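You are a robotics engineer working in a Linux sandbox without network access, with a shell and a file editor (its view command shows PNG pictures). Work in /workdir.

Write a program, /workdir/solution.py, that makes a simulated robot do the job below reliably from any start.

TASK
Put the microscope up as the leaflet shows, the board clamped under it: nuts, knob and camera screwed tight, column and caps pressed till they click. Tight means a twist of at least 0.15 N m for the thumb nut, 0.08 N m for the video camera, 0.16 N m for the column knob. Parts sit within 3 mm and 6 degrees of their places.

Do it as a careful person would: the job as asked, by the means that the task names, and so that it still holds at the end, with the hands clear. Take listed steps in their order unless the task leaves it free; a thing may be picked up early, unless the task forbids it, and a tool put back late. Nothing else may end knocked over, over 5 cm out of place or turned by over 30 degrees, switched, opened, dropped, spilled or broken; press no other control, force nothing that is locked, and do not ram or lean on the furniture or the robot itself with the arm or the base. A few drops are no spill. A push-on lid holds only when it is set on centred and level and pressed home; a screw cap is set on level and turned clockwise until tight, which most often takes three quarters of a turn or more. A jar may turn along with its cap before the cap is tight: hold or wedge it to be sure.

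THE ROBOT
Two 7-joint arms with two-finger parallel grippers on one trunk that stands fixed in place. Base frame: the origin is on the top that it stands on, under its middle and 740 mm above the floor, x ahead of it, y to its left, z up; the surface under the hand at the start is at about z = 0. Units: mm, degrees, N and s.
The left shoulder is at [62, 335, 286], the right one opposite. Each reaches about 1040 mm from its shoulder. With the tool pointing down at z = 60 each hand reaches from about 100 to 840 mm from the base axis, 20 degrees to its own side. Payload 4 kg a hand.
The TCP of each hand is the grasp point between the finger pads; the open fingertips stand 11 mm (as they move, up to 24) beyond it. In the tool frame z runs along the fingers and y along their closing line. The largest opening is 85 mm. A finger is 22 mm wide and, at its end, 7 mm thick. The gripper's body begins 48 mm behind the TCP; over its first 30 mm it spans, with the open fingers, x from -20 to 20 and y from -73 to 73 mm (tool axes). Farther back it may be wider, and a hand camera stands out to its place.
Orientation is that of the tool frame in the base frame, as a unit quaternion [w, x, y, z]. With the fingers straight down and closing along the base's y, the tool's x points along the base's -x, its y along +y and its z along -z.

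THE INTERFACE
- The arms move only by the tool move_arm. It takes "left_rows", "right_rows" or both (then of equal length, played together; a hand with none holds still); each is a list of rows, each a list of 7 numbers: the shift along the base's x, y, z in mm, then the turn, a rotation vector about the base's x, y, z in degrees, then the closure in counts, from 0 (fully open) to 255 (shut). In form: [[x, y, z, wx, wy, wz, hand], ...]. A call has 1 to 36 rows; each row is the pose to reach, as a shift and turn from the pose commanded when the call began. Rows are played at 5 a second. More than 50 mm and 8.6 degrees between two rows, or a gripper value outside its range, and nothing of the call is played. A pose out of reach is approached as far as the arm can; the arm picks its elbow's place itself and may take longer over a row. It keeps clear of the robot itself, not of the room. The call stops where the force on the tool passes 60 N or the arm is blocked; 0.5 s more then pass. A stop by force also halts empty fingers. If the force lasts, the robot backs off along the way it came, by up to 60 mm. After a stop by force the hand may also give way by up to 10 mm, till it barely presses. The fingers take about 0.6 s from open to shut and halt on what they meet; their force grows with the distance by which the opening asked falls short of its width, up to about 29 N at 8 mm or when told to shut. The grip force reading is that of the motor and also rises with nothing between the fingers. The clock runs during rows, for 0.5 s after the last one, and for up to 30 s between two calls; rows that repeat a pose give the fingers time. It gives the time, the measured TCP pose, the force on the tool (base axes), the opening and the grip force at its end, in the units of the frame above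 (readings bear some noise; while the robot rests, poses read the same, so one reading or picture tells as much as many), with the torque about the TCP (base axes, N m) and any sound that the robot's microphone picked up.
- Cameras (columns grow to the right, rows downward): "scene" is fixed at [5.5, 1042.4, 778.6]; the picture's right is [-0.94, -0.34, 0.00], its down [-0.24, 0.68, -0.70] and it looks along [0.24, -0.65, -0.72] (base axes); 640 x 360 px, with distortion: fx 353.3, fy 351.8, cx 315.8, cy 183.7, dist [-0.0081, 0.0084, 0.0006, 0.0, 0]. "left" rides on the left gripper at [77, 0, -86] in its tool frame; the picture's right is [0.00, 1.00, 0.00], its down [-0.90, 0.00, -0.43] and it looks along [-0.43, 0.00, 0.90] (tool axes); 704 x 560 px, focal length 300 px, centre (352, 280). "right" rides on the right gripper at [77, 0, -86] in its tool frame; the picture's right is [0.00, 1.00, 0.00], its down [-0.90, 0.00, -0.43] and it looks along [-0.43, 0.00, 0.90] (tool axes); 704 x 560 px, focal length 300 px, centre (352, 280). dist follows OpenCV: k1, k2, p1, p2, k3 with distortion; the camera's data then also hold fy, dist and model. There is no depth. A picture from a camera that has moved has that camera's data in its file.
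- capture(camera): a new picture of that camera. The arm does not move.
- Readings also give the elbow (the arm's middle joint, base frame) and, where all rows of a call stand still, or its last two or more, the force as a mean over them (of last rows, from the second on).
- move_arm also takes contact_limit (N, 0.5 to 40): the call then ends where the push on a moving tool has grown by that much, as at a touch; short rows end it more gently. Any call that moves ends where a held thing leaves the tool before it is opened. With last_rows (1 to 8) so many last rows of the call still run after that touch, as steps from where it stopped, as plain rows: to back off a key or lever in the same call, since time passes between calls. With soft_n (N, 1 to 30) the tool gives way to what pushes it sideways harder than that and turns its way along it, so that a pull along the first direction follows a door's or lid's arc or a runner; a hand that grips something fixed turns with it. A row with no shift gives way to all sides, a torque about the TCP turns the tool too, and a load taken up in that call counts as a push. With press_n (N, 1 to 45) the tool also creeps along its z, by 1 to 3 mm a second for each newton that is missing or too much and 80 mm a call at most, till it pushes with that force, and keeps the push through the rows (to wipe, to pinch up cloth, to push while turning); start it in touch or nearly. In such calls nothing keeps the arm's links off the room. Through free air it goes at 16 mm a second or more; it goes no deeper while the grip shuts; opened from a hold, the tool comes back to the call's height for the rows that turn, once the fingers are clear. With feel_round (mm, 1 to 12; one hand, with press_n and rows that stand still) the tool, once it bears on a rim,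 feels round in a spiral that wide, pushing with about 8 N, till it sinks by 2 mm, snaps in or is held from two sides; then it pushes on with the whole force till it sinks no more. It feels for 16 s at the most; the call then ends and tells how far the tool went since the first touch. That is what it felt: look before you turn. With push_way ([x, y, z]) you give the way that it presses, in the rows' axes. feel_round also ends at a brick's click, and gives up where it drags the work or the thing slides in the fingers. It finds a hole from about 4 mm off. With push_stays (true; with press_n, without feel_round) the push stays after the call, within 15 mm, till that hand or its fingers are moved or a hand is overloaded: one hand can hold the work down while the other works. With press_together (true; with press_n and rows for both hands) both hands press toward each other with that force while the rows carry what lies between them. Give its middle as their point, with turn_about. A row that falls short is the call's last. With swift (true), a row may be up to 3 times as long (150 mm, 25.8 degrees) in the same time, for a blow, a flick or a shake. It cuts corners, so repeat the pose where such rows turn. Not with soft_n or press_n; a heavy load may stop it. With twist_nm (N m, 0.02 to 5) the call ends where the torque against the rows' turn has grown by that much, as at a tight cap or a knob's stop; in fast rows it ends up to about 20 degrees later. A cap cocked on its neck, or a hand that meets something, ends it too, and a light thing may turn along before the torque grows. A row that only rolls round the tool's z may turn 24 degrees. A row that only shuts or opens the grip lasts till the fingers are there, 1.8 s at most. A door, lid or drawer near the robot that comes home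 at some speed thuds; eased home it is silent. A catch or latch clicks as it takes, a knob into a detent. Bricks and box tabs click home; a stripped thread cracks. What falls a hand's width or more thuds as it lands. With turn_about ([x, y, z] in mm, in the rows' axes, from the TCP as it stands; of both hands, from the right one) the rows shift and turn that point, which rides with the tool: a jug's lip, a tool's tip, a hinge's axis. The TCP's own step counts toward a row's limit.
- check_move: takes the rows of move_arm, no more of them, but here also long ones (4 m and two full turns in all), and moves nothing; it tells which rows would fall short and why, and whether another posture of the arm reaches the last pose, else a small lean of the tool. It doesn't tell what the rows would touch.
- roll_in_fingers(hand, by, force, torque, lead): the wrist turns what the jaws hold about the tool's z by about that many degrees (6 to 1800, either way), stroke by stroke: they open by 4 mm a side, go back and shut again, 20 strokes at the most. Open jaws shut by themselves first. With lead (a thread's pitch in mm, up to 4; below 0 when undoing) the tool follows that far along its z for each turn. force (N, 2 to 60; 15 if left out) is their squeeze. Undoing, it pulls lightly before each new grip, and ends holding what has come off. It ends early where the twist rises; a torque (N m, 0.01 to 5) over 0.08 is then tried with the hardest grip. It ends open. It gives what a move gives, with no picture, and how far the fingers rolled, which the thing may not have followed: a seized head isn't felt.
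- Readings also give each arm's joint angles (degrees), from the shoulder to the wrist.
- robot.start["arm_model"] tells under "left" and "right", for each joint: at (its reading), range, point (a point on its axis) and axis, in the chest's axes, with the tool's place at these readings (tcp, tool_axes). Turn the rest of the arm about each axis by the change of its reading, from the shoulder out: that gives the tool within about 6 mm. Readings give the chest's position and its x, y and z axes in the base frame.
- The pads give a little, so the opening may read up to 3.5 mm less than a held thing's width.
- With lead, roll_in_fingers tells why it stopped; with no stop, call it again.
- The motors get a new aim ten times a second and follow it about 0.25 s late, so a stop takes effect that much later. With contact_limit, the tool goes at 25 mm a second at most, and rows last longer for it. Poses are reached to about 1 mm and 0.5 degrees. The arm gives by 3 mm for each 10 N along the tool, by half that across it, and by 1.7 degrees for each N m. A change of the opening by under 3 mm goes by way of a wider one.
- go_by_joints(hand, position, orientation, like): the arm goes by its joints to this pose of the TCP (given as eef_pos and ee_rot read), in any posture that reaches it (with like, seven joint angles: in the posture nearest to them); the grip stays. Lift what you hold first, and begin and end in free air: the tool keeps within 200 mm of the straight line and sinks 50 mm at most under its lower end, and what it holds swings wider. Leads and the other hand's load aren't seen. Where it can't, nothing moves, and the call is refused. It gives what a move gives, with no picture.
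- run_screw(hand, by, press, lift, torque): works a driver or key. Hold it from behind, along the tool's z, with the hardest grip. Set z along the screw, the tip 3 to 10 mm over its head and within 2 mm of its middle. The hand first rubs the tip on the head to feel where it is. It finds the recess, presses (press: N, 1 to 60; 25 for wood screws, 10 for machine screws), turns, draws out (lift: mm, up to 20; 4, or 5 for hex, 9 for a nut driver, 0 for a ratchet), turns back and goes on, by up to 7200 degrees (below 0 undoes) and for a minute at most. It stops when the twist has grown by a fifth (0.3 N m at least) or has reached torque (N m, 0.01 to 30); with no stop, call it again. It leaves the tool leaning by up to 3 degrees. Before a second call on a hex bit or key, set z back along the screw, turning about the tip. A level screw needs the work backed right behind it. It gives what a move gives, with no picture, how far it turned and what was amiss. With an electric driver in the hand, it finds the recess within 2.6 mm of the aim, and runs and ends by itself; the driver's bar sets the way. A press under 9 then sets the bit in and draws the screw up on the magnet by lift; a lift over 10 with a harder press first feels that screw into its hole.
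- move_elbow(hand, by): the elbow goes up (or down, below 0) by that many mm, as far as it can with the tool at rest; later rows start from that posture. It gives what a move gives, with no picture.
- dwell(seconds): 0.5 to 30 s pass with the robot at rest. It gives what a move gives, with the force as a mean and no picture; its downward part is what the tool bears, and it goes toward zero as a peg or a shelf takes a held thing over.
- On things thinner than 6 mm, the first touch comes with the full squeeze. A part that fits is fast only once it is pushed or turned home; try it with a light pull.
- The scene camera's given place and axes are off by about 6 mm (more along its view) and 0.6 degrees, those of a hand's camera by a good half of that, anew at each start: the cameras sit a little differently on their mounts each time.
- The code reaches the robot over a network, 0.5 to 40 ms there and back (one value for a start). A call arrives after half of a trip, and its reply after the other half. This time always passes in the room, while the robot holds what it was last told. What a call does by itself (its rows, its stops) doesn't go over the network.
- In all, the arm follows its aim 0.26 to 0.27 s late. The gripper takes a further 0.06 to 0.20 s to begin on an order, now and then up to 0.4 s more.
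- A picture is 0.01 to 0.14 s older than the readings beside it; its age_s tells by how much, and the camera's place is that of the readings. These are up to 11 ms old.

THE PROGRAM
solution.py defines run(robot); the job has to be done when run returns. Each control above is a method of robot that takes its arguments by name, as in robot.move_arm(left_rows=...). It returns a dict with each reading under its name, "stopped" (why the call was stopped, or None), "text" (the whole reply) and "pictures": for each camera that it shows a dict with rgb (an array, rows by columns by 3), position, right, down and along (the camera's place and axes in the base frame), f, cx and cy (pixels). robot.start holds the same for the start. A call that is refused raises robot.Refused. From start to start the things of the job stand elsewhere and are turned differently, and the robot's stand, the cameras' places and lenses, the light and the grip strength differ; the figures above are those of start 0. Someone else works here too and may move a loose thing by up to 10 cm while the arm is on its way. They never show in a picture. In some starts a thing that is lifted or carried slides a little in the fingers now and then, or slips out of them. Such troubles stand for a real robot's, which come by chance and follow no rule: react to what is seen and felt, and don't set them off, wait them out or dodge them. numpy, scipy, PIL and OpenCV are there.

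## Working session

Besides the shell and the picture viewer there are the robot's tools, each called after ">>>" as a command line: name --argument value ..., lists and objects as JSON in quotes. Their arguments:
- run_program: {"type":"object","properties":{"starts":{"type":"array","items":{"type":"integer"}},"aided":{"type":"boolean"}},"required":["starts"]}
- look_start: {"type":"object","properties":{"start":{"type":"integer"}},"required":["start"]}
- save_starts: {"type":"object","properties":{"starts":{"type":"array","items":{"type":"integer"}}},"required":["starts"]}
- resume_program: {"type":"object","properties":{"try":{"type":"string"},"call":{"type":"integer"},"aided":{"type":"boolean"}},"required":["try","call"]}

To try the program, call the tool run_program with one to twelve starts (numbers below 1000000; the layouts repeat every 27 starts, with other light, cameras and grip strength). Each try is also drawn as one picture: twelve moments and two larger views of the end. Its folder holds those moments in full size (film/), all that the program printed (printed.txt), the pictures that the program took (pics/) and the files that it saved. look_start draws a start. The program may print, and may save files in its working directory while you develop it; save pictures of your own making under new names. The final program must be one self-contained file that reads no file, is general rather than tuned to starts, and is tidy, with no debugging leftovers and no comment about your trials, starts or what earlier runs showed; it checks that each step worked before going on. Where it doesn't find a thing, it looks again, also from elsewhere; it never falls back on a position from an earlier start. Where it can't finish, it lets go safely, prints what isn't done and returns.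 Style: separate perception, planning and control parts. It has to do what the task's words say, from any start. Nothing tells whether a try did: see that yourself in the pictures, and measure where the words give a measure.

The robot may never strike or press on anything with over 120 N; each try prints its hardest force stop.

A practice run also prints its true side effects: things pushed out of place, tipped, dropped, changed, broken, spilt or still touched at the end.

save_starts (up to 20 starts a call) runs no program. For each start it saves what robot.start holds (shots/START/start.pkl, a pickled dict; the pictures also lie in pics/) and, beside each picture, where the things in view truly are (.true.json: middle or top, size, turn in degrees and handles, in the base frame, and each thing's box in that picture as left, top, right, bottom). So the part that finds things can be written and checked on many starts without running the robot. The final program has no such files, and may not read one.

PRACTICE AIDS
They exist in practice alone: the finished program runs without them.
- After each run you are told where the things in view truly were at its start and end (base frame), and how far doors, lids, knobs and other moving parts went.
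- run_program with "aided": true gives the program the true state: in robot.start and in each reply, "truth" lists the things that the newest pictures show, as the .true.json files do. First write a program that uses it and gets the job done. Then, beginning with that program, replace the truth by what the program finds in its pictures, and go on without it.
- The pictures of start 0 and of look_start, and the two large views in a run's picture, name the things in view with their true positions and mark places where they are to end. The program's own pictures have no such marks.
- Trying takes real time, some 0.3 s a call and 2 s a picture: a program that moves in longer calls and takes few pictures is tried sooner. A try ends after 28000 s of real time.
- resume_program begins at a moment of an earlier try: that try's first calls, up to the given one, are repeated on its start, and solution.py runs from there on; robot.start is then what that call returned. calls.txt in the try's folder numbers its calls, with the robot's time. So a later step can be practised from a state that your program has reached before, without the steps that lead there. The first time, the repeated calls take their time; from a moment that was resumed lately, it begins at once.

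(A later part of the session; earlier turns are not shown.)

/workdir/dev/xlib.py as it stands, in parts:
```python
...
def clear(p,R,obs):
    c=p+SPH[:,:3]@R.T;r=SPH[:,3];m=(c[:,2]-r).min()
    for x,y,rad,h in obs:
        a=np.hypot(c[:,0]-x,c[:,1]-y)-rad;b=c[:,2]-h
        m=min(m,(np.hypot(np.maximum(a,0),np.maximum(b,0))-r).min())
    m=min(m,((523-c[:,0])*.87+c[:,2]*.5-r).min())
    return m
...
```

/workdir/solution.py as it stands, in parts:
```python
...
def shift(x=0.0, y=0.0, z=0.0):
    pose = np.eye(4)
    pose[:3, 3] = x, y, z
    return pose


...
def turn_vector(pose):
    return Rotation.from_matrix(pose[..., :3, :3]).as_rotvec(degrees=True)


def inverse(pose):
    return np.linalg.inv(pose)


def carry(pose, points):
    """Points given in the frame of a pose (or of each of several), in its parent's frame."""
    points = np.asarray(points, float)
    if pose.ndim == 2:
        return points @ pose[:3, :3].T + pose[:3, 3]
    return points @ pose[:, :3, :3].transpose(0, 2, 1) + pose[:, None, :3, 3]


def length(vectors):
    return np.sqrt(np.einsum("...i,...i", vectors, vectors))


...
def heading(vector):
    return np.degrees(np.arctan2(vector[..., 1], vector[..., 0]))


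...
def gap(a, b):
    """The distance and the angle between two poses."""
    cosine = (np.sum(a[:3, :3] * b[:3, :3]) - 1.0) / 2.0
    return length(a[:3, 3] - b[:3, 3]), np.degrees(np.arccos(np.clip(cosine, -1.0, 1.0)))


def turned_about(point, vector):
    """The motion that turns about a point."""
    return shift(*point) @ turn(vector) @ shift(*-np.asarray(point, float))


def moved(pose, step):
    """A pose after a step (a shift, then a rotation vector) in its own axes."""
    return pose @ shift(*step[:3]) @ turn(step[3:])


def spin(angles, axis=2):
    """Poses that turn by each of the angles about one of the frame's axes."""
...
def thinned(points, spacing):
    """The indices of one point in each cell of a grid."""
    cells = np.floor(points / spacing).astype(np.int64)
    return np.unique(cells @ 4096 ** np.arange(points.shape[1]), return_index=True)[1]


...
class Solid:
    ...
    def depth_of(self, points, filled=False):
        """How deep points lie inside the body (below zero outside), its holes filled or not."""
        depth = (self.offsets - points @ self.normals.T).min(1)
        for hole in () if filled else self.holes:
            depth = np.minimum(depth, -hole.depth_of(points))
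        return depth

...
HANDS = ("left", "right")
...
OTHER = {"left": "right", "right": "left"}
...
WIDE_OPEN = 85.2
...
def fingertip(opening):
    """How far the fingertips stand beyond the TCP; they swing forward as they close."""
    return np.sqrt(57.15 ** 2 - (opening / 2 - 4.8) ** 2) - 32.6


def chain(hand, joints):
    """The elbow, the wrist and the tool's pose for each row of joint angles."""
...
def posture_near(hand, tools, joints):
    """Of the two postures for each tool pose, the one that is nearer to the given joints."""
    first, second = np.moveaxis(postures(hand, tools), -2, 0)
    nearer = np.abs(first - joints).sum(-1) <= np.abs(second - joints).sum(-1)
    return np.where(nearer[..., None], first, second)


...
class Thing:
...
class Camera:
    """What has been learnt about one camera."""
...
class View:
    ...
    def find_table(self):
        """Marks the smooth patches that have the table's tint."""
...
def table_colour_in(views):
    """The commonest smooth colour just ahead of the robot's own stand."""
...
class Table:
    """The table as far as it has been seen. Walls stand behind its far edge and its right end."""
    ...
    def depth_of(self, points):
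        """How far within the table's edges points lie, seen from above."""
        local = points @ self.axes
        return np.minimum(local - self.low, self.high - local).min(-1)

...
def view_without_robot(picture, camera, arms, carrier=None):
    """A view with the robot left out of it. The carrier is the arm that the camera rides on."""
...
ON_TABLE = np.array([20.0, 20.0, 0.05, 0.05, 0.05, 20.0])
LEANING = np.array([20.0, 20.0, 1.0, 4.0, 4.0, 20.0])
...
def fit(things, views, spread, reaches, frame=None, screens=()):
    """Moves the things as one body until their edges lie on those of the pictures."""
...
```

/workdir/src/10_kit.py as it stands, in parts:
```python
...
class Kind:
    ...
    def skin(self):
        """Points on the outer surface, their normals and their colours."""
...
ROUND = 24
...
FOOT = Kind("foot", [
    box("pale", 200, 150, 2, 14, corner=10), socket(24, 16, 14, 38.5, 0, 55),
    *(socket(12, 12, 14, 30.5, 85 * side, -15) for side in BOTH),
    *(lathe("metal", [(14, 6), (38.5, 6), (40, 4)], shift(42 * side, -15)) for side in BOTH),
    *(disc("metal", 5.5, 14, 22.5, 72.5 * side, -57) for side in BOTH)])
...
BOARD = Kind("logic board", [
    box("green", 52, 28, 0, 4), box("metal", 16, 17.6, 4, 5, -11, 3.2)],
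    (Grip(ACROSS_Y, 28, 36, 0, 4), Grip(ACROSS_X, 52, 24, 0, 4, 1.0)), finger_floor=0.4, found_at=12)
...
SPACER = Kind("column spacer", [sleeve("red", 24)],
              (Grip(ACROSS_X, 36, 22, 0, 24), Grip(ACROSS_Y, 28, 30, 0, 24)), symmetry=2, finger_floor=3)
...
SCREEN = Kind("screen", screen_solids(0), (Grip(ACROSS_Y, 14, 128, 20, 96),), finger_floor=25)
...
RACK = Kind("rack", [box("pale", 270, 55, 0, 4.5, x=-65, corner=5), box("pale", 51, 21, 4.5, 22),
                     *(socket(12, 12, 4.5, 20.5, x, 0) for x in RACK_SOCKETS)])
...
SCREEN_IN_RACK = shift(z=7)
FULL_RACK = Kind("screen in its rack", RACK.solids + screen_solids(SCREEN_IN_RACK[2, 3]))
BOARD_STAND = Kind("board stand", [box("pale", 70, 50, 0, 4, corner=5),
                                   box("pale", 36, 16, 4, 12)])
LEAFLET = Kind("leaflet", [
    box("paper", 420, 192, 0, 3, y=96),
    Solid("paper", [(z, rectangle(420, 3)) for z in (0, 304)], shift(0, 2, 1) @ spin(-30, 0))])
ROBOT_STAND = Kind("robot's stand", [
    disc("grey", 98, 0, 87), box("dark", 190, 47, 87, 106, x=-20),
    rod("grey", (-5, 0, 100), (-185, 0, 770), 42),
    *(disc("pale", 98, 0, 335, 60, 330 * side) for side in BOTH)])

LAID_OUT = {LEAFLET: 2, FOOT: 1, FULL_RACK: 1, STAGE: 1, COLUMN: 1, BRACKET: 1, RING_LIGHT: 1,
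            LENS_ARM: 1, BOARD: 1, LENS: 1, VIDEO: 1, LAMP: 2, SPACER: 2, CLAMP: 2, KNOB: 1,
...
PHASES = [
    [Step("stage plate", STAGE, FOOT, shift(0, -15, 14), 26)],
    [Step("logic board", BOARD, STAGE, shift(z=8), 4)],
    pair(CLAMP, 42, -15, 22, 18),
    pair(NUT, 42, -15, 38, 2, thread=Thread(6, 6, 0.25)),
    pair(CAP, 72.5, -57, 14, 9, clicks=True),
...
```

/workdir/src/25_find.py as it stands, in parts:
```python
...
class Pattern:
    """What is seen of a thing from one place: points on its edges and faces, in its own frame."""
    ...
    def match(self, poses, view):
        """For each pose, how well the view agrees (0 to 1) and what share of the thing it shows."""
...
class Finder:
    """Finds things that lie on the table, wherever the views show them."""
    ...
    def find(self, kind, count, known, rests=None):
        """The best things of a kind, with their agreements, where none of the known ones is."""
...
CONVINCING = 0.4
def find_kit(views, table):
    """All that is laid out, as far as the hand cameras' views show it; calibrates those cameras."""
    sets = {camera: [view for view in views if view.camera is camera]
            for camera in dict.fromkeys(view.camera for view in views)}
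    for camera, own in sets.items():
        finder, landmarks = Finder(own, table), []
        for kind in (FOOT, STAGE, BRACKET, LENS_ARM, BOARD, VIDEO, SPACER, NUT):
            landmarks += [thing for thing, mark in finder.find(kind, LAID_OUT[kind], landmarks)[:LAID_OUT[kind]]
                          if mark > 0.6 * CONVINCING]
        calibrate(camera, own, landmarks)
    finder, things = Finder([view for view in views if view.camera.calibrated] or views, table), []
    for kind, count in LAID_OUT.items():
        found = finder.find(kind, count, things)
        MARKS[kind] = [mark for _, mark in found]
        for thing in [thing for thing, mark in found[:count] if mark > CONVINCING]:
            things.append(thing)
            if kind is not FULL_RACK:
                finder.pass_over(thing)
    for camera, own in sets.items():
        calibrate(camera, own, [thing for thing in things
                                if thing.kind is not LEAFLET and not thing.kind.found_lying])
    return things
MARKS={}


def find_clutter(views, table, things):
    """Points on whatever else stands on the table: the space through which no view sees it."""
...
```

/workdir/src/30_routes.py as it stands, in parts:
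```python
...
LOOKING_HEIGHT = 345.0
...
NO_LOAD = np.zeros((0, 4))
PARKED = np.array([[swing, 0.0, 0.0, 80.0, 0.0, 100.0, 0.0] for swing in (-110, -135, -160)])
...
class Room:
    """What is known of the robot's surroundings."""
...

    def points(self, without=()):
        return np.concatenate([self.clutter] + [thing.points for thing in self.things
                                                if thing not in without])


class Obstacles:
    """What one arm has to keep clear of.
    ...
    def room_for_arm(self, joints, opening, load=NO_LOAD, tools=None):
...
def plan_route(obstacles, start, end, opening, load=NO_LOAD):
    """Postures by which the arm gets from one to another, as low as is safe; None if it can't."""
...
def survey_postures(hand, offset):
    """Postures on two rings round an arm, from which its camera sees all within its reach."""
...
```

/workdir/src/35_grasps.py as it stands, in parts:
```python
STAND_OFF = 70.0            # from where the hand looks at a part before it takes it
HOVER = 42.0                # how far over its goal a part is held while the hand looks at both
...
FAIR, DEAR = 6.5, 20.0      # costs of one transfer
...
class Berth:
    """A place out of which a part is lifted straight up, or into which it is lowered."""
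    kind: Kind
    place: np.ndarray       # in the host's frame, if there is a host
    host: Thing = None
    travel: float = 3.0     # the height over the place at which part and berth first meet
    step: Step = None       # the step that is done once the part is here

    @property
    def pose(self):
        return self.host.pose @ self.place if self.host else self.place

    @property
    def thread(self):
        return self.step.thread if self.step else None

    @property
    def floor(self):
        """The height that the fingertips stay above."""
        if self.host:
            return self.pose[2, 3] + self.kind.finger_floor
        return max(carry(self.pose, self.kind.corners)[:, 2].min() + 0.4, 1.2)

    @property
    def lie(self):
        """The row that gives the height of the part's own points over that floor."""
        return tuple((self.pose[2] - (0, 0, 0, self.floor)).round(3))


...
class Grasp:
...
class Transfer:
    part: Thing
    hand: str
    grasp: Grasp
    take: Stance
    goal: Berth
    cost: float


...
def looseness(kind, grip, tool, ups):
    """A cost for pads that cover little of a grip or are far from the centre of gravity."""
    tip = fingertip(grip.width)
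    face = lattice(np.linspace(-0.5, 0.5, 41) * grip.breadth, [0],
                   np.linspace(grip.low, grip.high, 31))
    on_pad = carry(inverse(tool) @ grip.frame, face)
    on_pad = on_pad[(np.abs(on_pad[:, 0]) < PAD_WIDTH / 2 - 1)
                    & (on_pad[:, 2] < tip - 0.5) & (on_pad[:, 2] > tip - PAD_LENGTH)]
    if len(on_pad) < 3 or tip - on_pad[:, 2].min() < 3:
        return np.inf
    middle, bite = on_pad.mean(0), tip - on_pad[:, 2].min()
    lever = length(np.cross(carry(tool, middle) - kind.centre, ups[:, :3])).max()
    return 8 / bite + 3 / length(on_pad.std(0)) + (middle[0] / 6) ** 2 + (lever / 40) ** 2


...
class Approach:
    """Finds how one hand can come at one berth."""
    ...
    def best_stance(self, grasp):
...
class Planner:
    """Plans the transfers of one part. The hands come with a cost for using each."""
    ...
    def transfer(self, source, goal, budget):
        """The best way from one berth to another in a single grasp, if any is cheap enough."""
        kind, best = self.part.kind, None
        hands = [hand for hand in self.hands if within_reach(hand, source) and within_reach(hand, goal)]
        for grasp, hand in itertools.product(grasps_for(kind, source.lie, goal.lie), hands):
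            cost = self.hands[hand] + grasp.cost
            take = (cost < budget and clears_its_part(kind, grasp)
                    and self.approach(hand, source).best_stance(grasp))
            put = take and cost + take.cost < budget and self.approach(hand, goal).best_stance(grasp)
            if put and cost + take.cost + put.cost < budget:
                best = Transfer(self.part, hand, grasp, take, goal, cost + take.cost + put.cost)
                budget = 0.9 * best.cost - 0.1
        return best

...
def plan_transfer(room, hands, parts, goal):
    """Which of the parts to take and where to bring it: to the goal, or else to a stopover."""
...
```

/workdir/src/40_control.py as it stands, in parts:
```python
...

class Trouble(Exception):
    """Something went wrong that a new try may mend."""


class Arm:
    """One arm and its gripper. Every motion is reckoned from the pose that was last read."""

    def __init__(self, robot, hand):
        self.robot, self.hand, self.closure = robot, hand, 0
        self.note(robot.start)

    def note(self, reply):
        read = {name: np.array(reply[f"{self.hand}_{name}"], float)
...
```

```bash
cd /workdir && rm -rf runs/017_* && cat > src/27_track.py <<'E'


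IN_FINGERS = np.array([0.35, 0.3, 3.0, 1.0, 6.0, 1.0])
PLAY = np.array([1.0, 1.0, 0.15, 0.3, 0.3, 1.5])
ASKEW = np.array([1.0, 1.0, 1.0, 2.0, 2.0, 5.0])
RECOGNISED = 0.3


def likest(kind, pose, model):
    """Of the poses that look the same, the one that is nearest to a model."""
    angle, share = heading(model[:3, 0] @ pose[:3, :3]), 360 / kind.symmetry
    return pose @ spin(angle if kind.symmetry == ROUND else share * round(angle / share))


def mark_in(thing, view, screens):
    """How well one view agrees with a thing, of which it may show little."""
    mark, share = Pattern(thing, view.eye, 150, screens).match(thing.pose, view)
    return float(mark * min(1.0, share / 0.2))


def adopt_best(thing, trials, view, screens):
    """Gives a thing the pose of the best trial if that is good enough; the first is favoured."""
    marks = np.array([mark_in(trial, view, screens) for trial in trials])
    marks[1:] *= 0.88
    if marks.max() < RECOGNISED:
        return False
    thing.pose = likest(thing.kind, trials[marks.argmax()].pose, thing.pose)
    return True


def find_again(thing, view, table, others):
    """Measures a loose thing from close by, though it may have been moved. False if it is gone."""
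    kind, level = thing.kind, thing.pose[2, 2] > 0.9999 and thing.kind is not SCREEN
    trials = [Thing(kind, turned_about(thing.centre, angle * Z) @ thing.pose)
              for angle in ((0, 180) if kind.symmetry == 1 else (0,))]
    rest = shift(*-thing.pose[:2, 3]) @ thing.pose
    trials += [found for found, mark in Finder([view], table).find(kind, 1, others, [rest])
               if mark > CONVINCING and length(found.centre - thing.centre) < 140]
    for trial in trials:
        fit([trial], [view], ON_TABLE, (10, 5), screens=others)
        fit([trial], [view], ON_TABLE if level else LEANING, (3, 2), screens=others)
    return adopt_best(thing, trials, view, others)


def find_held(thing, view, tool, opening):
    """Measures how a thing sits in the fingers, in which it may have sunk or swung."""
    frame = tool @ shift(z=fingertip(opening) - 7)
    frame = frame @ spin(heading(frame[2, [2, 0]]), 1)
    slides = np.array([frame @ shift(z=-drop) @ spin(swing, 1)
                       for drop in np.arange(0, 25, 1.0) for swing in np.arange(-60, 61, 2.0)])
    poses = slides @ inverse(frame) @ thing.pose
    merits = Pattern(thing, view.eye, 100).match(poses, view)
    best = np.argsort(-merits[0] * np.sqrt(merits[1]))[:3]
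    trials = [Thing(thing.kind, pose) for pose in (thing.pose, *poses[best])]
    for trial in trials:
        fit([trial], [view], IN_FINGERS, (6, 4, 2, 2), frame)
    return adopt_best(thing, trials, view, ())


class Assembly:
    """The foot and the parts that have been fitted to it."""

    def __init__(self, foot):
        self.foot, self.parts = foot, {}

    @property
    def things(self):
        return [self.foot, *self.parts.values()]

    def berth_for(self, step):
        host = next(thing for thing in self.things if thing.kind is step.host)
        return Berth(step.kind, step.place, host, step.travel, step)

    def move_to(self, pose):
        motion = pose @ inverse(self.foot.pose)
        for thing in self.things:
            thing.pose = motion @ thing.pose

    def measure(self, view, room):
        """Brings the pose of the whole up to date. False if the view doesn't show it."""
        others = [thing for thing in room.things if thing not in self.things]
        found = Finder([view], room.table).find(FOOT, 1, [])
        last, trials = self.foot.pose, []
        for pose in [last] + [foot.pose for foot, _ in found[:2] if max(gap(foot.pose, last)) > 4]:
            self.move_to(pose)
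            fit(self.things, [view], ON_TABLE, (8, 4, 2), screens=others)
            mark = mark_in(self.foot, view, self.things[1:] + others)
            trials.append((0.8 * mark if trials else mark, self.foot.pose))
        mark, pose = max(trials, key=lambda trial: trial[0])
        self.move_to(pose if mark > RECOGNISED else last)
        return mark > RECOGNISED

    def exact(self, berth, view, screens):
        """A berth's pose as a view shows it, with the play of its host."""
        if not berth.host or berth.host is self.foot:
            return berth.pose
        family = [berth.host] + [part for step, part in self.parts.items()
                                 if step.host is berth.host.kind and step.kind is SPACER]
        copies = [replace(thing) for thing in family]
        fit(copies, [view], PLAY, (6, 3, 2), shift(z=berth.travel) @ berth.pose,
            [thing for thing in screens if thing not in family])
        return copies[0].pose @ berth.place


def sits_at(part, pose, view, screens):
    """Whether a view shows a part at a pose; the part gets the pose that is seen."""
    trials = [Thing(part.kind, start) for start in (pose, part.pose)]
    for trial in trials:
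        fit([trial], [view], ASKEW, (6, 3, 2), screens=screens)
    part.pose = pose
    if not adopt_best(part, trials, view, screens):
        return False
    return length(part.centre - carry(pose, part.kind.centre)) < 2.4 and gap(part.pose, pose)[1] < 5
E
python - <<'E'
s=open('/workdir/src/40_control.py').read()
s=s[:s.index('class Trouble')]+'''TOUCH = 3.5                 # N, the push that counts as a touch
CREEP, WALK = 1.2, 4.0      # mm in a row
SHUT = 255


class Trouble(Exception):
    """Something went wrong that a new try may mend."""


class Arm:
    """One arm and its gripper. Every motion is reckoned from the pose that was last read."""

    def __init__(self, robot, hand):
        self.robot, self.hand, self.closure = robot, hand, 0
        self.part, self.grasp = None, None
        self.note(robot.start)

    def note(self, reply):
        read = {name: np.array(reply[f"{self.hand}_{name}"], float)
                for name in ("eef_pos", "ee_rot", "joint angles", "force", "opening")}
        self.pose = shift(*read["eef_pos"])
        self.pose[:3, :3] = Rotation.from_quat(np.roll(read["ee_rot"], -1)).as_matrix()
        self.joints, self.force = read["joint angles"], read["force"]
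        self.opening = float(np.clip(read["opening"], 0, WIDE_OPEN))
        self.stopped, self.heard = reply.get("stopped") or "", str(reply.get("heard") or "")

    def call(self, control, **arguments):
        try:
            self.note(control(**arguments))
        except self.robot.Refused as refusal:
            raise Trouble(f"a move of the {self.hand} arm was refused: {refusal}") from None
        self.clicked |= "snap" in self.heard or "click" in self.heard
        if self.part:
            self.part.pose = self.pose @ inverse(self.grasp.tool)
            if self.opening < 0.4 * self.grasp.width:
                part, self.part = self.part, None
                raise Lost(part, f"the {part.kind.name} slipped out of the fingers")

    def play(self, targets, **options):
        """Moves through tool poses, one for each row."""
        targets = np.array(targets)
        rows = np.c_[targets[:, :3, 3] - self.pose[:3, 3], turn_vector(targets @ inverse(self.pose))]
        rows = [[*row, self.closure] for row in rows.round(3).tolist()]
        self.call(self.robot.move_arm, **{f"{self.hand}_rows": rows}, **options)

    def glide(self, target, pace=20.0, **options):
        """Moves in a straight line, by about so many mm in a row."""
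        start, (distance, angle) = self.pose, gap(self.pose, target)
        count = int(np.clip(np.ceil(max(distance / pace, angle / 6.0)), 1, 36))
        way, swing = target[:3, 3] - start[:3, 3], turn_vector(target @ inverse(start))
        self.play([shift(*share * way) @ turned_about(start[:3, 3], share * swing) @ start
                   for share in np.arange(1, count + 1) / count], **options)

    def rise(self, by, pace=20.0, **options):
        self.glide(shift(z=by) @ self.pose, pace, **options)

    def settle(self, target, within=0.3):
        """Moves to a pose and takes out what the joints' friction leaves of the way."""
        for _ in range(5):
            if max(gap(self.pose, target)) > within:
                self.glide(target)

    def follow(self, route):
        for joints in route:
            tool = chain(self.hand, joints)[2]
            self.call(self.robot.go_by_joints, hand=self.hand, like=joints.tolist(),
                      position=tool[:3, 3].tolist(),
                      orientation=np.roll(Rotation.from_matrix(tool[:3, :3]).as_quat(), 1).tolist())
            if self.stopped:
                self.play([self.pose] * 3)
                raise Trouble(f"the {self.hand} arm stopped on its way: {self.stopped}")

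    def swing(self, axis, angle, sink=0.0, **options):
        """Turns anticlockwise round the z axis of a frame; gives the angle that was reached."""
        start = inverse(axis) @ self.pose
        shares = np.linspace(0, 1, int(abs(angle) / 8.4) + 2)[1:]
        self.play([axis @ shift(z=-sink * share) @ spin(angle * share) @ start for share in shares],
                  **options)
        return heading((inverse(axis) @ self.pose @ inverse(start))[:3, 0])

    def press(self, force, rows=6, **options):
        self.play([self.pose] * rows, **pressing(force), **options)

    def ease(self):
        """Takes a push off, so that the hand doesn't spring forward as it opens."""
        self.press(1.0)

    def open_to(self, opening):
        self.part, self.closure = None, int(np.clip(3 * (WIDE_OPEN - opening), 0, SHUT))
        self.play([self.pose])

    def shut_on(self, width):
        """Shuts the fingers; whether they hold something of that width."""
        self.closure = SHUT
        self.play([self.pose])
        if self.opening > width + 1:
            self.play([self.pose] * 3)
        return -5.0 < self.opening - width < 2.5


def pressing(force):
    return {"press_n": force, "push_way": [0, 0, -1]} if force else {}


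class Body:
    """Both arms and the cameras, and the room that they move in. One arm works at a time."""

    def __init__(self, robot):
        self.robot = robot
        self.arms = {hand: Arm(robot, hand) for hand in HANDS}
        self.cameras = {name: Camera() for name in ("scene", *HANDS)}
        self.first_views = [self.view_of(name, picture)
                            for name, picture in robot.start["pictures"].items()]
        self.room = Room(Table(self.first_views), [Thing(ROBOT_STAND, np.eye(4))])

    def view_of(self, name, picture):
        camera = self.cameras[name]
        view = view_without_robot(picture, camera, self.arms.values(), self.arms.get(name))
        if camera.table_colour is None:
            camera.table_colour = table_colour_in([view])
        view.find_table()
        return view

    def look(self, arm):
        return self.view_of(arm.hand, self.robot.capture(camera=arm.hand)["pictures"][arm.hand])

    def obstacles(self, arm):
        return Obstacles(self.room, arm.hand, self.arms[OTHER[arm.hand]].joints, [arm.part])

    def route(self, arm, joints):
        load = NO_LOAD
        if arm.part:
            points = carry(inverse(arm.grasp.tool), arm.part.kind.skin[0])
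            load = np.insert(points[thinned(points, 12.0)], 3, 8.0, axis=1)
        return plan_route(self.obstacles(arm), arm.joints, joints, arm.opening, load)

    def go(self, arm, tool, like):
        """Brings the tool to a pose, in the posture nearest to the given one."""
        route = self.route(arm, posture_near(arm.hand, tool, like))
        if route is None:
            raise Trouble(f"the {arm.hand} arm has no clear way")
        arm.follow(route)

    def visit(self, arm, joints):
        """Goes to a posture if there is room for it; whether it did."""
        roomy = self.obstacles(arm).room_for_arm(joints[None], WIDE_OPEN)[0] > 16
        route = self.route(arm, joints) if roomy else None
        arm.follow(route or [])
        return route is not None

    def is_parked(self, arm):
        return np.abs(PARKED - arm.joints).max(1).min() < 10

    def park(self, arm):
        if not (self.is_parked(arm) or any(self.visit(arm, joints) for joints in PARKED)):
            raise Trouble(f"the {arm.hand} arm can't get out of the way")

    def use(self, hand):
        self.park(self.arms[OTHER[hand]])
        return self.arms[hand]

    def tolls(self):
        """The cost of using each hand."""
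        return {hand: 0.5 * self.is_parked(arm) + 6.0 * (not self.cameras[hand].calibrated)
                for hand, arm in self.arms.items()}
'''
s=s.replace('''class Arm:''','''class Lost(Trouble):
    """A part isn't where it was thought to be."""

    def __init__(self, part, message):
        super().__init__(message)
        self.part = part


class Arm:''').replace("self.part, self.grasp = None, None","self.part, self.grasp, self.clicked = None, None, False")
open('/workdir/src/40_control.py','w').write(s)

s=open('/workdir/src/30_routes.py').read()
s=s.replace('''    def points(self, without=()):
        return np.concatenate([self.clutter] + [thing.points for thing in self.things
                                                if thing not in without])
''','''    def besides(self, *things):
        return [thing for thing in self.things if thing not in things]

    def points(self, without=()):
        return np.concatenate([self.clutter] + [thing.points for thing in self.besides(*without)])
''')
open('/workdir/src/30_routes.py','w').write(s)
E
cat > src/45_skills.py <<'E'


def close_in(arm, tool, width):
    """Moves the open fingers round a part and shuts them; whether they have hold of it."""
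    arm.glide(tool @ shift(z=-STAND_OFF + 8))
    arm.glide(tool @ shift(z=-4), WALK, contact_limit=TOUCH)
    if not arm.stopped:
        arm.settle(tool @ shift(z=-4), 0.5)
        arm.glide(tool, CREEP, contact_limit=TOUCH)
    return gap(arm.pose, tool)[0] < 2.5 and arm.shut_on(width)


def withdraw(arm, opening):
    """Lets go and draws the fingers back along their length."""
    arm.open_to(opening)
    arm.glide(arm.pose @ shift(z=-STAND_OFF), 8.0)


def lift_out(arm, travel):
    """Lifts what the hand holds clear of its berth."""
    top = shift(z=travel + HOVER) @ arm.pose
    for _ in range(3):
        arm.glide(top, WALK, contact_limit=9.0)
        if not arm.stopped:
            return
    raise Trouble(f"the {arm.part.kind.name} doesn't come free")


def lower_into(arm, seat, travel, feel):
    """Lowers the tool to its seat, giving way sideways. Gives the height at which it ends.

    With feel, a part that bears on a rim is rubbed round on it to find the hole."""
    def height():
        return arm.pose[2, 3] - seat[2, 3]

    arm.glide(shift(z=travel + 20) @ seat)
    arm.glide(shift(z=travel + 5) @ seat, WALK, contact_limit=TOUCH)
    if not arm.stopped:
        arm.settle(shift(z=travel + 5) @ seat)
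    hanging, tries = arm.force, 8
    for level, pace in ((travel - 6, CREEP), (6, WALK), (-6, CREEP)):
        while height() > level + 2 and tries:
            give = np.clip(0.15 * (arm.force - hanging)[:2], -1, 1) * bool(arm.stopped)
            before = height()
            arm.glide(shift(*give, level - before) @ arm.pose, CREEP if arm.stopped else pace,
                      contact_limit=TOUCH)
            tries -= 1
            if arm.stopped and (height() < SEATED or not feel):
                return height()
            if arm.stopped and before - height() < 1:
                arm.press(FEELING, feel_round=4)
                arm.ease()
                if height() < SEATED or before - height() < 1.5:
                    return height()
    return height()


def press_home(arm):
    """Presses harder and harder until the part clicks; whether it did."""
    for force in (16.0, 24.0, 34.0):
        if not arm.clicked:
            arm.press(force, 8)
    return arm.clicked


def start_thread(arm, axis, stroke, thread):
    """Turns a part on to its thread; whether a light pull shows that it has caught."""
    turned = arm.swing(axis, -stroke, twist_nm=thread.twist, **pressing(4.0))
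    arm.ease()
    if thread.press:
        return turned < -stroke / 2
    seat = arm.pose
    arm.rise(4.0, 0.6, contact_limit=TOUCH + 1)
    caught = bool(arm.stopped)
    if caught:
        arm.glide(seat)
    return caught


def screw_down(arm, axis, tool, stance, width, thread):
    """Turns a part stroke by stroke until it is tight twice in a row; whether it got so."""
    pitch, turned, stops = thread.run / thread.turns / 360, 0.0, 0
    while stops < 2 and turned < 360 * (thread.turns + 2):
        if not arm.shut_on(width):
            return False
        if thread.press:
            arm.press(thread.press)
        stroke = stance.stroke / (3 if stops else 1)
        turned -= arm.swing(axis, -stroke, pitch * stroke, twist_nm=thread.twist,
                            **pressing(thread.press))
        stops = stops + 1 if "torque" in arm.stopped else 0
        if arm.stopped and not stops:
            return False
        if thread.press:
            arm.ease()
        arm.open_to(stance.opening)
        start = shift(z=-min(pitch * turned, thread.run)) @ tool
        arm.swing(axis, heading((start @ inverse(arm.pose))[:3, 0]), arm.pose[2, 3] - start[2, 3])
        arm.settle(start, 0.6)
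    return stops == 2
E
sed -i 's/^SHUT = 255/FEELING = 8.0               # N, the push while a part feels for its hole\nSEATED = 2.0                # a part that stops within this of its place has arrived\nSHUT = 255/' src/40_control.py
cat > src/50_job.py <<'E'


# ======================================================================================
# The job
# ======================================================================================

TRIES_PER_STEP = 8


class Scout:
    """Takes the hand cameras round the table to learn where things are."""

    def __init__(self, body):
        self.body, self.room = body, body.room
        self.phantoms = []

    def view_from(self, hand, joints):
        """A view from a posture, or None if that isn't over the table or has no room."""
        if self.room.table.depth_of(chain(hand, joints)[2][:3, 3]) < -40:
            return None
        arm = self.body.use(hand)
        return self.body.look(arm) if self.body.visit(arm, joints) else None

    def survey(self):
        """Finds the table, the kit on it and whatever else stands there."""
        body, room, views = self.body, self.room, []
        for arm in body.arms.values():
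            arm.rise(max(0.0, LOOKING_HEIGHT - arm.pose[2, 3]))
        for offset in (0.0, 0.5):
            for hand in ("right", "left"):
                for joints in survey_postures(hand, offset):
                    views += filter(None, [self.view_from(hand, joints)])
                    room.table = Table(body.first_views + views)
            things = find_kit(views, room.table)
            kinds = [thing.kind for thing in things]
            if all(kinds.count(kind) == count for kind, count in LAID_OUT.items() if kind is not LEAFLET):
                break
        for thing in things:
            room.things += [Thing(kind, thing.pose @ place)
                            for kind, place in COMES_WITH.get(thing.kind, [(thing.kind, np.eye(4))])]
        room.clutter, room.surveyed = find_clutter(views, room.table, room.things), True

    def seek(self, kind, near, known, hands=HANDS):
        """Looks for a thing, first from near a place and then from farther and farther away."""
        stops = [(hand, joints) for hand in hands for offset in (0.0, 0.5)
                 for joints in survey_postures(hand, offset) if self.body.cameras[hand].calibrated]
        stops.sort(key=lambda stop: length((chain(*stop)[2][:3, 3] - near)[:2])
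                   + 150 * self.body.is_parked(self.body.arms[stop[0]]))
        rests = kind.usual_rests + [shift(z=height) @ rest for rest in kind.rests for height in (0, 14)
                                    if kind is not FOOT]
        views = []
        for hand, joints in stops:
            view = self.view_from(hand, joints)
            views += filter(None, [view])
            if view and len(views) % 4 == 0:
                finder = Finder(views[-4:], self.room.table)
                for thing, mark in finder.find(kind, 2, known + self.phantoms, rests)[:1]:
                    if mark > CONVINCING:
                        return thing
        return None


class Job:
    """Fits the parts one by one and mends what goes wrong on the way."""

    def __init__(self, robot):
        self.body = Body(robot)
        self.room, self.scout = self.body.room, Scout(self.body)
        self.assembly = None
        self.done = []
        self.last_seen = {}

    def carry_out(self):
        self.scout.survey()
        feet = [thing for thing in self.room.things if thing.kind is FOOT]
        if not feet:
            raise Trouble("the foot isn't to be found")
        self.assembly = Assembly(feet[0])
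        for phase in PHASES:
            self.work_through([step for step in phase if step not in self.done])

    def work_through(self, steps):
        for _ in range(TRIES_PER_STEP * len(steps)):
            try:
                self.advance(steps[0])
            except Trouble as trouble:
                print(f"{steps[0].name}: {trouble}")
                self.recover(trouble)
                if isinstance(trouble, NoWay):
                    steps.append(steps.pop(0))
            steps = [step for step in steps if step not in self.done]
            if not steps:
                return
        raise Trouble(f"the {steps[0].name} couldn't be fitted")

    def advance(self, step):
        """Does a step, or at least brings its part to where the next try can do it."""
        goal = self.assembly.berth_for(step)
        if step not in self.assembly.parts:
            transfer = plan_transfer(self.room, self.body.tolls(), self.loose(step.kind), goal)
            if not transfer:
                raise NoWay("no hand can bring the part to its place")
            self.place(self.take(transfer), transfer.goal)
        if step in self.assembly.parts:
            if step.thread:
                self.tighten(self.assembly.parts[step], goal)
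            self.done.append(step)
            print(f"{step.name}: done")

    def loose(self, kind):
        """The parts of a kind that aren't fitted yet; seeks one if one is missing."""
        if sum(thing.kind is kind for thing in self.room.things) < LAID_OUT.get(kind, 1):
            near = self.last_seen.get(kind, self.assembly.foot.centre)
            self.room.things += filter(None, [self.scout.seek(kind, near, self.room.things)])
        parts = [thing for thing in self.room.besides(*self.assembly.things) if thing.kind is kind]
        if not parts:
            raise NoWay("the part isn't to be found")
        return parts

    def take(self, transfer):
        """Picks a part up; gives the arm that holds it."""
        part, grasp, stance = transfer.part, transfer.grasp, transfer.take
        arm, hold, expected = self.body.use(transfer.hand), stance.likeness @ grasp.tool, part.pose
        arm.open_to(WIDE_OPEN)
        self.body.go(arm, part.pose @ hold @ shift(z=-STAND_OFF), stance.joints)
        if not find_again(part, self.body.look(arm), self.room.table, self.room.besides(part)):
            raise Lost(part, "the part is no longer where it was seen")
        if max(gap(part.pose, expected)) > 8:
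            raise Trouble("the part lies differently than it was seen")
        arm.open_to(stance.opening)
        if not close_in(arm, part.pose @ hold, grasp.width):
            withdraw(arm, stance.opening)
            raise Trouble("the fingers didn't get hold of the part")
        arm.part, arm.grasp = part, Grasp(hold, grasp.width)
        lift_out(arm, transfer.source.travel)
        return arm

    def hover(self, arm, berth):
        """Holds the part over a berth and measures both. Gives the stance and the part's goal."""
        for _ in range(4):
            stance = Approach(self.room, arm.hand, berth, arm.part).best_stance(arm.grasp)
            if not stance:
                raise Trouble("the part can't be put in its place as it is held")
            tool = berth.pose @ stance.likeness @ arm.grasp.tool
            self.body.go(arm, shift(z=berth.travel + HOVER) @ tool, stance.joints)
            view = self.body.look(arm)
            if not find_held(arm.part, view, arm.pose, arm.opening):
                print(f"the {berth.kind.name} is hard to make out in the fingers")
            arm.grasp = Grasp(inverse(arm.part.pose) @ arm.pose, arm.grasp.width)
            if berth.host in self.assembly.things and not self.assembly.measure(view, self.room):
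                self.find_assembly(arm)
            elif max(gap(tool, berth.pose @ stance.likeness @ arm.grasp.tool)) < 6:
                return stance, self.assembly.exact(berth, view, self.room.things) @ stance.likeness
        raise Trouble("the part and its place can't be brought in line")

    def find_assembly(self, arm):
        foot = self.scout.seek(FOOT, self.assembly.foot.centre, [], [arm.hand])
        if not foot:
            raise Trouble("the foot isn't to be found")
        self.assembly.move_to(foot.pose)

    def place(self, arm, berth):
        """Puts the held part into a berth, lets go and checks that it sits there."""
        part, step = arm.part, berth.step
        for _ in range(3):
            stance, goal = self.hover(arm, berth)
            if self.insert(arm, berth, stance, goal):
                break
            lift_out(arm, max(0.0, goal[2, 3] + berth.travel - part.pose[2, 3]))
        else:
            raise Trouble("the part doesn't go into its place")
        withdraw(arm, stance.opening)
        if not step:
            part.pose = goal
            return
        view = self.body.look(arm)
        self.assembly.measure(view, self.room)
        goal = self.assembly.exact(berth, view, self.room.things) @ stance.likeness
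        if not sits_at(part, goal, view, self.room.besides(part)) and not (step.clicks or step.thread):
            raise Trouble("the part doesn't sit in its place")
        part.pose = berth.pose
        self.assembly.parts[step] = part

    def insert(self, arm, berth, stance, goal):
        """Lowers the held part to its goal and fastens it as far as one grasp can."""
        arm.clicked = False
        height = lower_into(arm, goal @ arm.grasp.tool, berth.travel, berth.guides)
        if berth.thread:
            return start_thread(arm, goal, stance.stroke, berth.thread)
        arrived = height < max(SEATED, berth.travel / 2) or not berth.guides
        if arrived and berth.step and berth.step.clicks:
            arrived = press_home(arm)
        arm.ease()
        return arrived

    def tighten(self, part, berth):
        """Screws down a part that has been started on its thread."""
        transfer = Planner(self.room, self.body.tolls(), part).transfer(berth, berth, 2 * DEAR)
        if not transfer:
            raise NoWay("no hand can turn the part")
        arm, stance, width = self.body.use(transfer.hand), transfer.take, transfer.grasp.width
        hold = stance.likeness @ transfer.grasp.tool
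        arm.open_to(WIDE_OPEN)
        self.body.go(arm, berth.pose @ hold @ shift(z=-STAND_OFF), stance.joints)
        view, expected = self.body.look(arm), berth.pose
        if not self.assembly.measure(view, self.room):
            self.find_assembly(arm)
            raise Trouble("the microscope wasn't where it was seen")
        if max(gap(berth.pose, expected)) > 8:
            raise Trouble("the microscope stands differently than it was seen")
        axis = self.assembly.exact(berth, view, self.room.things)
        arm.open_to(stance.opening)
        tight = (close_in(arm, axis @ hold, width)
                 and screw_down(arm, axis, axis @ hold, stance, width, berth.thread))
        withdraw(arm, stance.opening)
        if not tight:
            raise Trouble("the part didn't get tight")
        part.pose = berth.pose @ shift(z=-berth.thread.run)

    def recover(self, trouble):
        """Gets the hands empty and the picture of the room right after a trouble."""
        if isinstance(trouble, Lost):
            self.room.things.remove(trouble.part)
            self.last_seen[trouble.part.kind] = trouble.part.centre
        for arm in self.body.arms.values():
            if arm.part:
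                self.set_down(arm)

    def set_down(self, arm):
        """Leaves the held part at a free place."""
        planner = Planner(self.room, {}, arm.part)
        for berth in planner.stopovers:
            if planner.approach(arm.hand, berth).best_stance(arm.grasp):
                try:
                    return self.place(arm, berth)
                except Lost as trouble:
                    return self.recover(trouble)
        raise Trouble(f"the {arm.part.kind.name} can't be set down")

    def finish(self):
        for arm in self.body.arms.values():
            self.body.park(arm)


def run(robot):
    job = Job(robot)
    for stage in (job.carry_out, job.finish):
        try:
            stage()
        except Trouble as trouble:
            print(f"Giving up: {trouble}.")
    missing = [step.name for phase in PHASES for step in phase if step not in job.done]
    print(f"Not done: {', '.join(missing)}." if missing else "The microscope is put up.")
E
python - <<'E'
s=open('/workdir/src/40_control.py').read()
s=s.replace('class Lost(Trouble):','class NoWay(Trouble):\n    """A step can\'t be done as things stand."""\n\n\nclass Lost(Trouble):')
open('/workdir/src/40_control.py','w').write(s)
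s=open('/workdir/src/10_kit.py').read()
s=s.replace('LAID_OUT = {','''COMES_WITH = {FULL_RACK: [(RACK, np.eye(4)), (SCREEN, SCREEN_IN_RACK)],
              BOARD: [(BOARD, np.eye(4)), (BOARD_STAND, shift(z=-BOARD.found_at))]}
LAID_OUT = {''')
open('/workdir/src/10_kit.py','w').write(s)
s=open('/workdir/src/35_grasps.py').read()
s=s.replace('''    take: Stance
    goal: Berth''','''    take: Stance
    source: Berth
    goal: Berth''').replace("Transfer(self.part, hand, grasp, take, goal,","Transfer(self.part, hand, grasp, take, source, goal,")
s=s.replace('''    @property
    def floor(self):''','''    @property
    def guides(self):
        """Whether a pin or a hole takes the part."""
        return bool(self.host) and self.kind is not BOARD

    @property
    def floor(self):''').replace("tip - on_pad[:, 2].min() < 3:","tip - on_pad[:, 2].min() < 2.5:")
open('/workdir/src/35_grasps.py','w').write(s)
E
cat > dev/trace.py <<'E'


import pickle,sys,time,os,copyreg,traceback,io
np.set_printoptions(precision=1,suppress=True,linewidth=200)
_NAMED={**{k:v for k,v in list(globals().items()) if isinstance(v,Kind)},**{'S_'+s.name:s for p in PHASES for s in p},**{c.__name__:c for c in (Thing,Room,Table,Camera,Assembly,Berth,Grasp,Stance)}}
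_IDS={id(v):k for k,v in _NAMED.items()}
class _P(pickle.Pickler):
    def persistent_id(s,o): return ('view',o.number) if isinstance(o,View) else _IDS.get(id(o))
class _U(pickle.Unpickler):
    def persistent_load(s,k): return s.view(k[1]) if isinstance(k,tuple) else _NAMED[k]
def _dump(o,f):
    with open(f,'wb') as h: _P(h).dump(o)
def _delta(a,b): d=inverse(a)@b;return np.r_[d[:3,3],turn_vector(d)]
def _wrap(owner,name,fn):
    get=owner.get if isinstance(owner,dict) else lambda n:getattr(owner,n)
    old=get(name);new=lambda *a,**k:fn(old,*a,**k)
    owner.__setitem__(name,new) if isinstance(owner,dict) else setattr(owner,name,new)
class _Robot:
    def __init__(s,r): s.r=r;s.start=r.start;s.Refused=r.Refused;s.n=0;s.t=0;s.truth=None
    def __getattr__(s,name):
        def f(**k):
            s.n+=1;o=getattr(s.r,name)(**k)
            if o.get('truth') and name=='capture': s.truth=o['truth']
            if name!='capture':
                h=k.get('hand') or ('left' if 'left_rows' in k else 'right');s.t=o['time_s'];rows=k.get(h+'_rows')
                print('   #%d %.0f %s'%(s.n,s.t,h[0]),(str(len(rows))+'x'+str(np.array(rows[-1])).replace('  ',' ').replace('  ',' ')) if rows else 'J',' '.join('%s=%s'%(a[:5],b) for a,b in k.items() if np.isscalar(b) and a!='hand'),'->',np.array(o[h+'_eef_pos']),'F',np.array(o[h+'_force']),'Tz %.2f op %.1f q3 %.0f'%(o[h+'_torque'][2],o[h+'_opening'],o[h+'_joint angles'][2]),(o.get('stopped') or '')[-110:].replace('force on the tool changed by as much as was asked','TOUCH'),o.get('heard') or '')
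            return o
        return f
def _install(R):
    os.makedirs('rec',exist_ok=True);G=globals();count=[0]
    def view_of(old,body,name,p):
        v=old(body,name,p);count[0]+=1;v.number=count[0]
        q=dict(p,rgb=cv2.imencode('.png',np.asarray(p['rgb']))[1])
        _dump((name,q,{h:(a.joints,a.pose,a.opening) for h,a in body.arms.items()},body.cameras[name],R.truth),'rec/v%d.pkl'%v.number);return v
    _wrap(Body,'view_of',view_of)
    def saved(name,idx):
        def f(old,*a):
            _dump(a,'rec/%s%d.pkl'%(name,a[idx].number));t=a[0].foot if name=='measure' else a[0];p=a[1] if name=='sits' else t.pose;r=old(*a)
            print('  ',name,'v%d'%a[idx].number,t.kind.name,r,'marks',' '.join('%.2f'%m for m in marks),'delta',_delta(p,t.pose));marks.clear();return r
        return f
    marks=[]
    _wrap(G,'mark_in',lambda old,*a:(marks.append(old(*a)),marks[-1])[1])
    _wrap(G,'find_again',saved('again',1));_wrap(G,'find_held',saved('held',1));_wrap(G,'sits_at',saved('sits',2));_wrap(Assembly,'measure',saved('measure',1))
    def exact(old,A,b,v,s):
        r=old(A,b,v,s)
        if b.host and b.host is not A.foot: print('   exact',b.host.kind.name,_delta(b.pose,r))
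        return r
    _wrap(Assembly,'exact',exact)
    def lower(old,arm,*a):
        k=arm.part.kind.name;r=old(arm,*a);print('   lowered',k,'to %.1f'%r,'side',(arm.pose-a[0])[:2,3]);return r
    _wrap(G,'lower_into',lower)
    def plan(old,room,hands,parts,goal,*a):
        t=time.process_time();tr=old(room,hands,parts,goal,*a)
        if tr: print('  PLAN',goal.step.name,'' if tr.goal is goal else 'VIA '+str(tr.goal.pose[:3,3]),tr.hand,'cost %.1f w %.0f'%(tr.cost,tr.grasp.width),'z',(tr.grasp.tool[:3,2]*100).round(),'tip',carry(tr.grasp.tool,(0,0,fingertip(tr.grasp.width))),'from',tr.part.centre,'%.0fs'%(time.process_time()-t))
        return tr
    _wrap(G,'plan_transfer',plan)
    def advance(old,job,step):
        print('== %s call %d t %.0f cpu %.0f'%(step.name,R.n,R.t,time.process_time()))
        _dump((job.room,job.assembly,job.done,job.last_seen,job.body.cameras,{h:a.closure for h,a in job.body.arms.items()}),'rec/state%d.pkl'%R.n)
        if step.name==STOP_AT: raise SystemExit
        return old(job,step)
    _wrap(Job,'advance',advance)
    def seek(old,s,kind,near,*a):
        r=old(s,kind,near,*a);print('  SEEK',kind.name,near,'v%d'%count[0],r and (r.centre,r.pose[2,:3]));return r
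    _wrap(Scout,'seek',seek)
    if RESUME:
        def begin(old,job):
            room,job.assembly,job.done,job.last_seen,job.body.cameras,cl=_U(open(RESUME,'rb')).load();vars(job.room).update(vars(room))
            for h in cl: job.body.arms[h].closure=cl[h]
        _wrap(Job,'begin',begin)
_run=run
def run(robot):
    out=sys.stdout;sys.stdout=open('log.txt','w',buffering=1);R=_Robot(robot);_install(R)
    try: _run(R)
    except SystemExit: pass
    except Exception: traceback.print_exc(file=sys.stdout)
    print('END t %.0f cpu %.0f'%(R.t,time.process_time()));sys.stdout=out;print(''.join(open('log.txt').readlines()[-2:])[-300:])
E
python - <<'E'
s=open('/workdir/src/50_job.py').read()
s=s.replace('''    def carry_out(self):
        self.scout.survey()''','''    def carry_out(self):
        self.begin()
        for phase in PHASES:
            self.work_through(phase)

    def begin(self):
        self.scout.survey()''').replace('''        for phase in PHASES:
            self.work_through([step for step in phase if step not in self.done])
''','').replace('''        for _ in range(TRIES_PER_STEP * len(steps)):
            try:''','''        for tries_left in range(TRIES_PER_STEP * len(steps), -1, -1):
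            steps = [step for step in steps if step not in self.done]
            if not steps:
                return
            if not tries_left:
                raise Trouble(f"the {steps[0].name} couldn't be fitted")
            try:''').replace('''            steps = [step for step in steps if step not in self.done]
            if not steps:
                return
        raise Trouble(f"the {steps[0].name} couldn't be fitted")
''','')
open('/workdir/src/50_job.py','w').write(s)
s=open('/workdir/src/25_find.py').read().replace("        MARKS[kind] = [mark for _, mark in found]\n","").replace("MARKS={}\n","");open('/workdir/src/25_find.py','w').write(s)
E
cat > mk <<'E'
#!/bin/bash
# mk [resume state file] [stop at step]
cd /workdir; { cat src/[0-9]*.py; echo; echo "RESUME='${1:+/workdir/runs/}$1';STOP_AT='$2'"; cat dev/trace.py; } > solution.py; python -c "import solution" && python -m pyflakes solution.py 2>/dev/null | grep -v "imported but"
E
chmod +x mk; ./mk; df -h /workdir | tail -1; free -m
```

```text
/dev/vda        252G  2.4G   79G   3% /
               total        used        free      shared  buff/cache   available
Mem:            3984         377        3555          13         270        3607
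Swap:              0           0           0
```

>>> run_program --starts '[7]'

```text
start 7: the program ran to its end; ended at 440 s after 268 calls; force stops 0; side effects: none; picture: runs/018_start7/film.png
truly, at the start (base frame, mm): microscope foot middle [217.0, 94.0, 20.0], turned 90.0 degrees; stage plate middle [220.0, 302.0, 6.0], turned 11.0 degrees; logic board middle [265.0, 413.0, 15.0], turned -60.0 degrees; board clamp middle [357.0, 351.0, 5.0], turned 46.0 degrees; column spacer middle [319.0, 299.0, 12.0], turned 175.0 degrees; column spacer middle [131.0, 452.0, 12.0], turned -117.0 degrees; ring light middle [250.0, -111.0, 12.0], turned -84.0 degrees; lens arm middle [111.0, -80.0, 15.0], turned -94.0 degrees; zoom lens middle [358.0, -274.0, 38.0], turned -115.0 degrees; screen bracket middle [372.0, -64.0, 10.0], turned -87.0 degrees; small screen middle [458.0, -220.0, 55.0], turned -95.0 degrees; side lamp middle [403.0, 183.0, 9.0], turned -125.0 degrees; side lamp middle [512.0, -159.0, 8.0], turned -179.0 degrees; thumb nut middle [337.0, 67.0, 7.0], turned 46.0 degrees; dimmer cap middle [426.0, 544.0, 8.0], turned -76.0 degrees; thumb nut middle [462.0, 264.0, 7.0], turned 73.0 degrees
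truly, at the end (base frame, mm): microscope foot middle [217.0, 94.0, 20.0], turned 90.0 degrees; stage plate middle [233.0, 93.0, 20.0], turned 90.0 degrees; logic board middle [233.0, 96.0, 26.0], turned 90.0 degrees; board clamp middle [357.0, 351.0, 5.0], turned 46.0 degrees; column spacer middle [319.0, 299.0, 12.0], turned 175.0 degrees; ring light middle [250.0, -111.0, 12.0], turned -84.0 degrees; lens arm middle [111.0, -80.0, 15.0], turned -94.0 degrees; zoom lens middle [358.0, -274.0, 38.0], turned -115.0 degrees; screen bracket middle [372.0, -64.0, 10.0], turned -87.0 degrees; small screen middle [458.0, -220.0, 55.0], turned -95.0 degrees; side lamp middle [403.0, 183.0, 9.0], turned -125.0 degrees; side lamp middle [512.0, -159.0, 8.0], turned -179.0 degrees; thumb nut middle [337.0, 67.0, 7.0], turned 46.0 degrees; dimmer cap middle [426.0, 544.0, 8.0], turned -76.0 degrees; thumb nut middle [462.0, 264.0, 7.0], turned 73.0 degrees; dimmer cap middle [386.0, 36.0, 8.0], turned 143.0 degrees
Not done: logic board, right board clamp, left board clamp, right thumb nut, left thumb nut, right dimmer cap, left dimmer cap, column, lower spacer, ring light, lens arm, upper spacer, screen bracket, column knob, zoom lens, video camera, right side lamp, left side lamp, screen.
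END t 440 cpu 56
```

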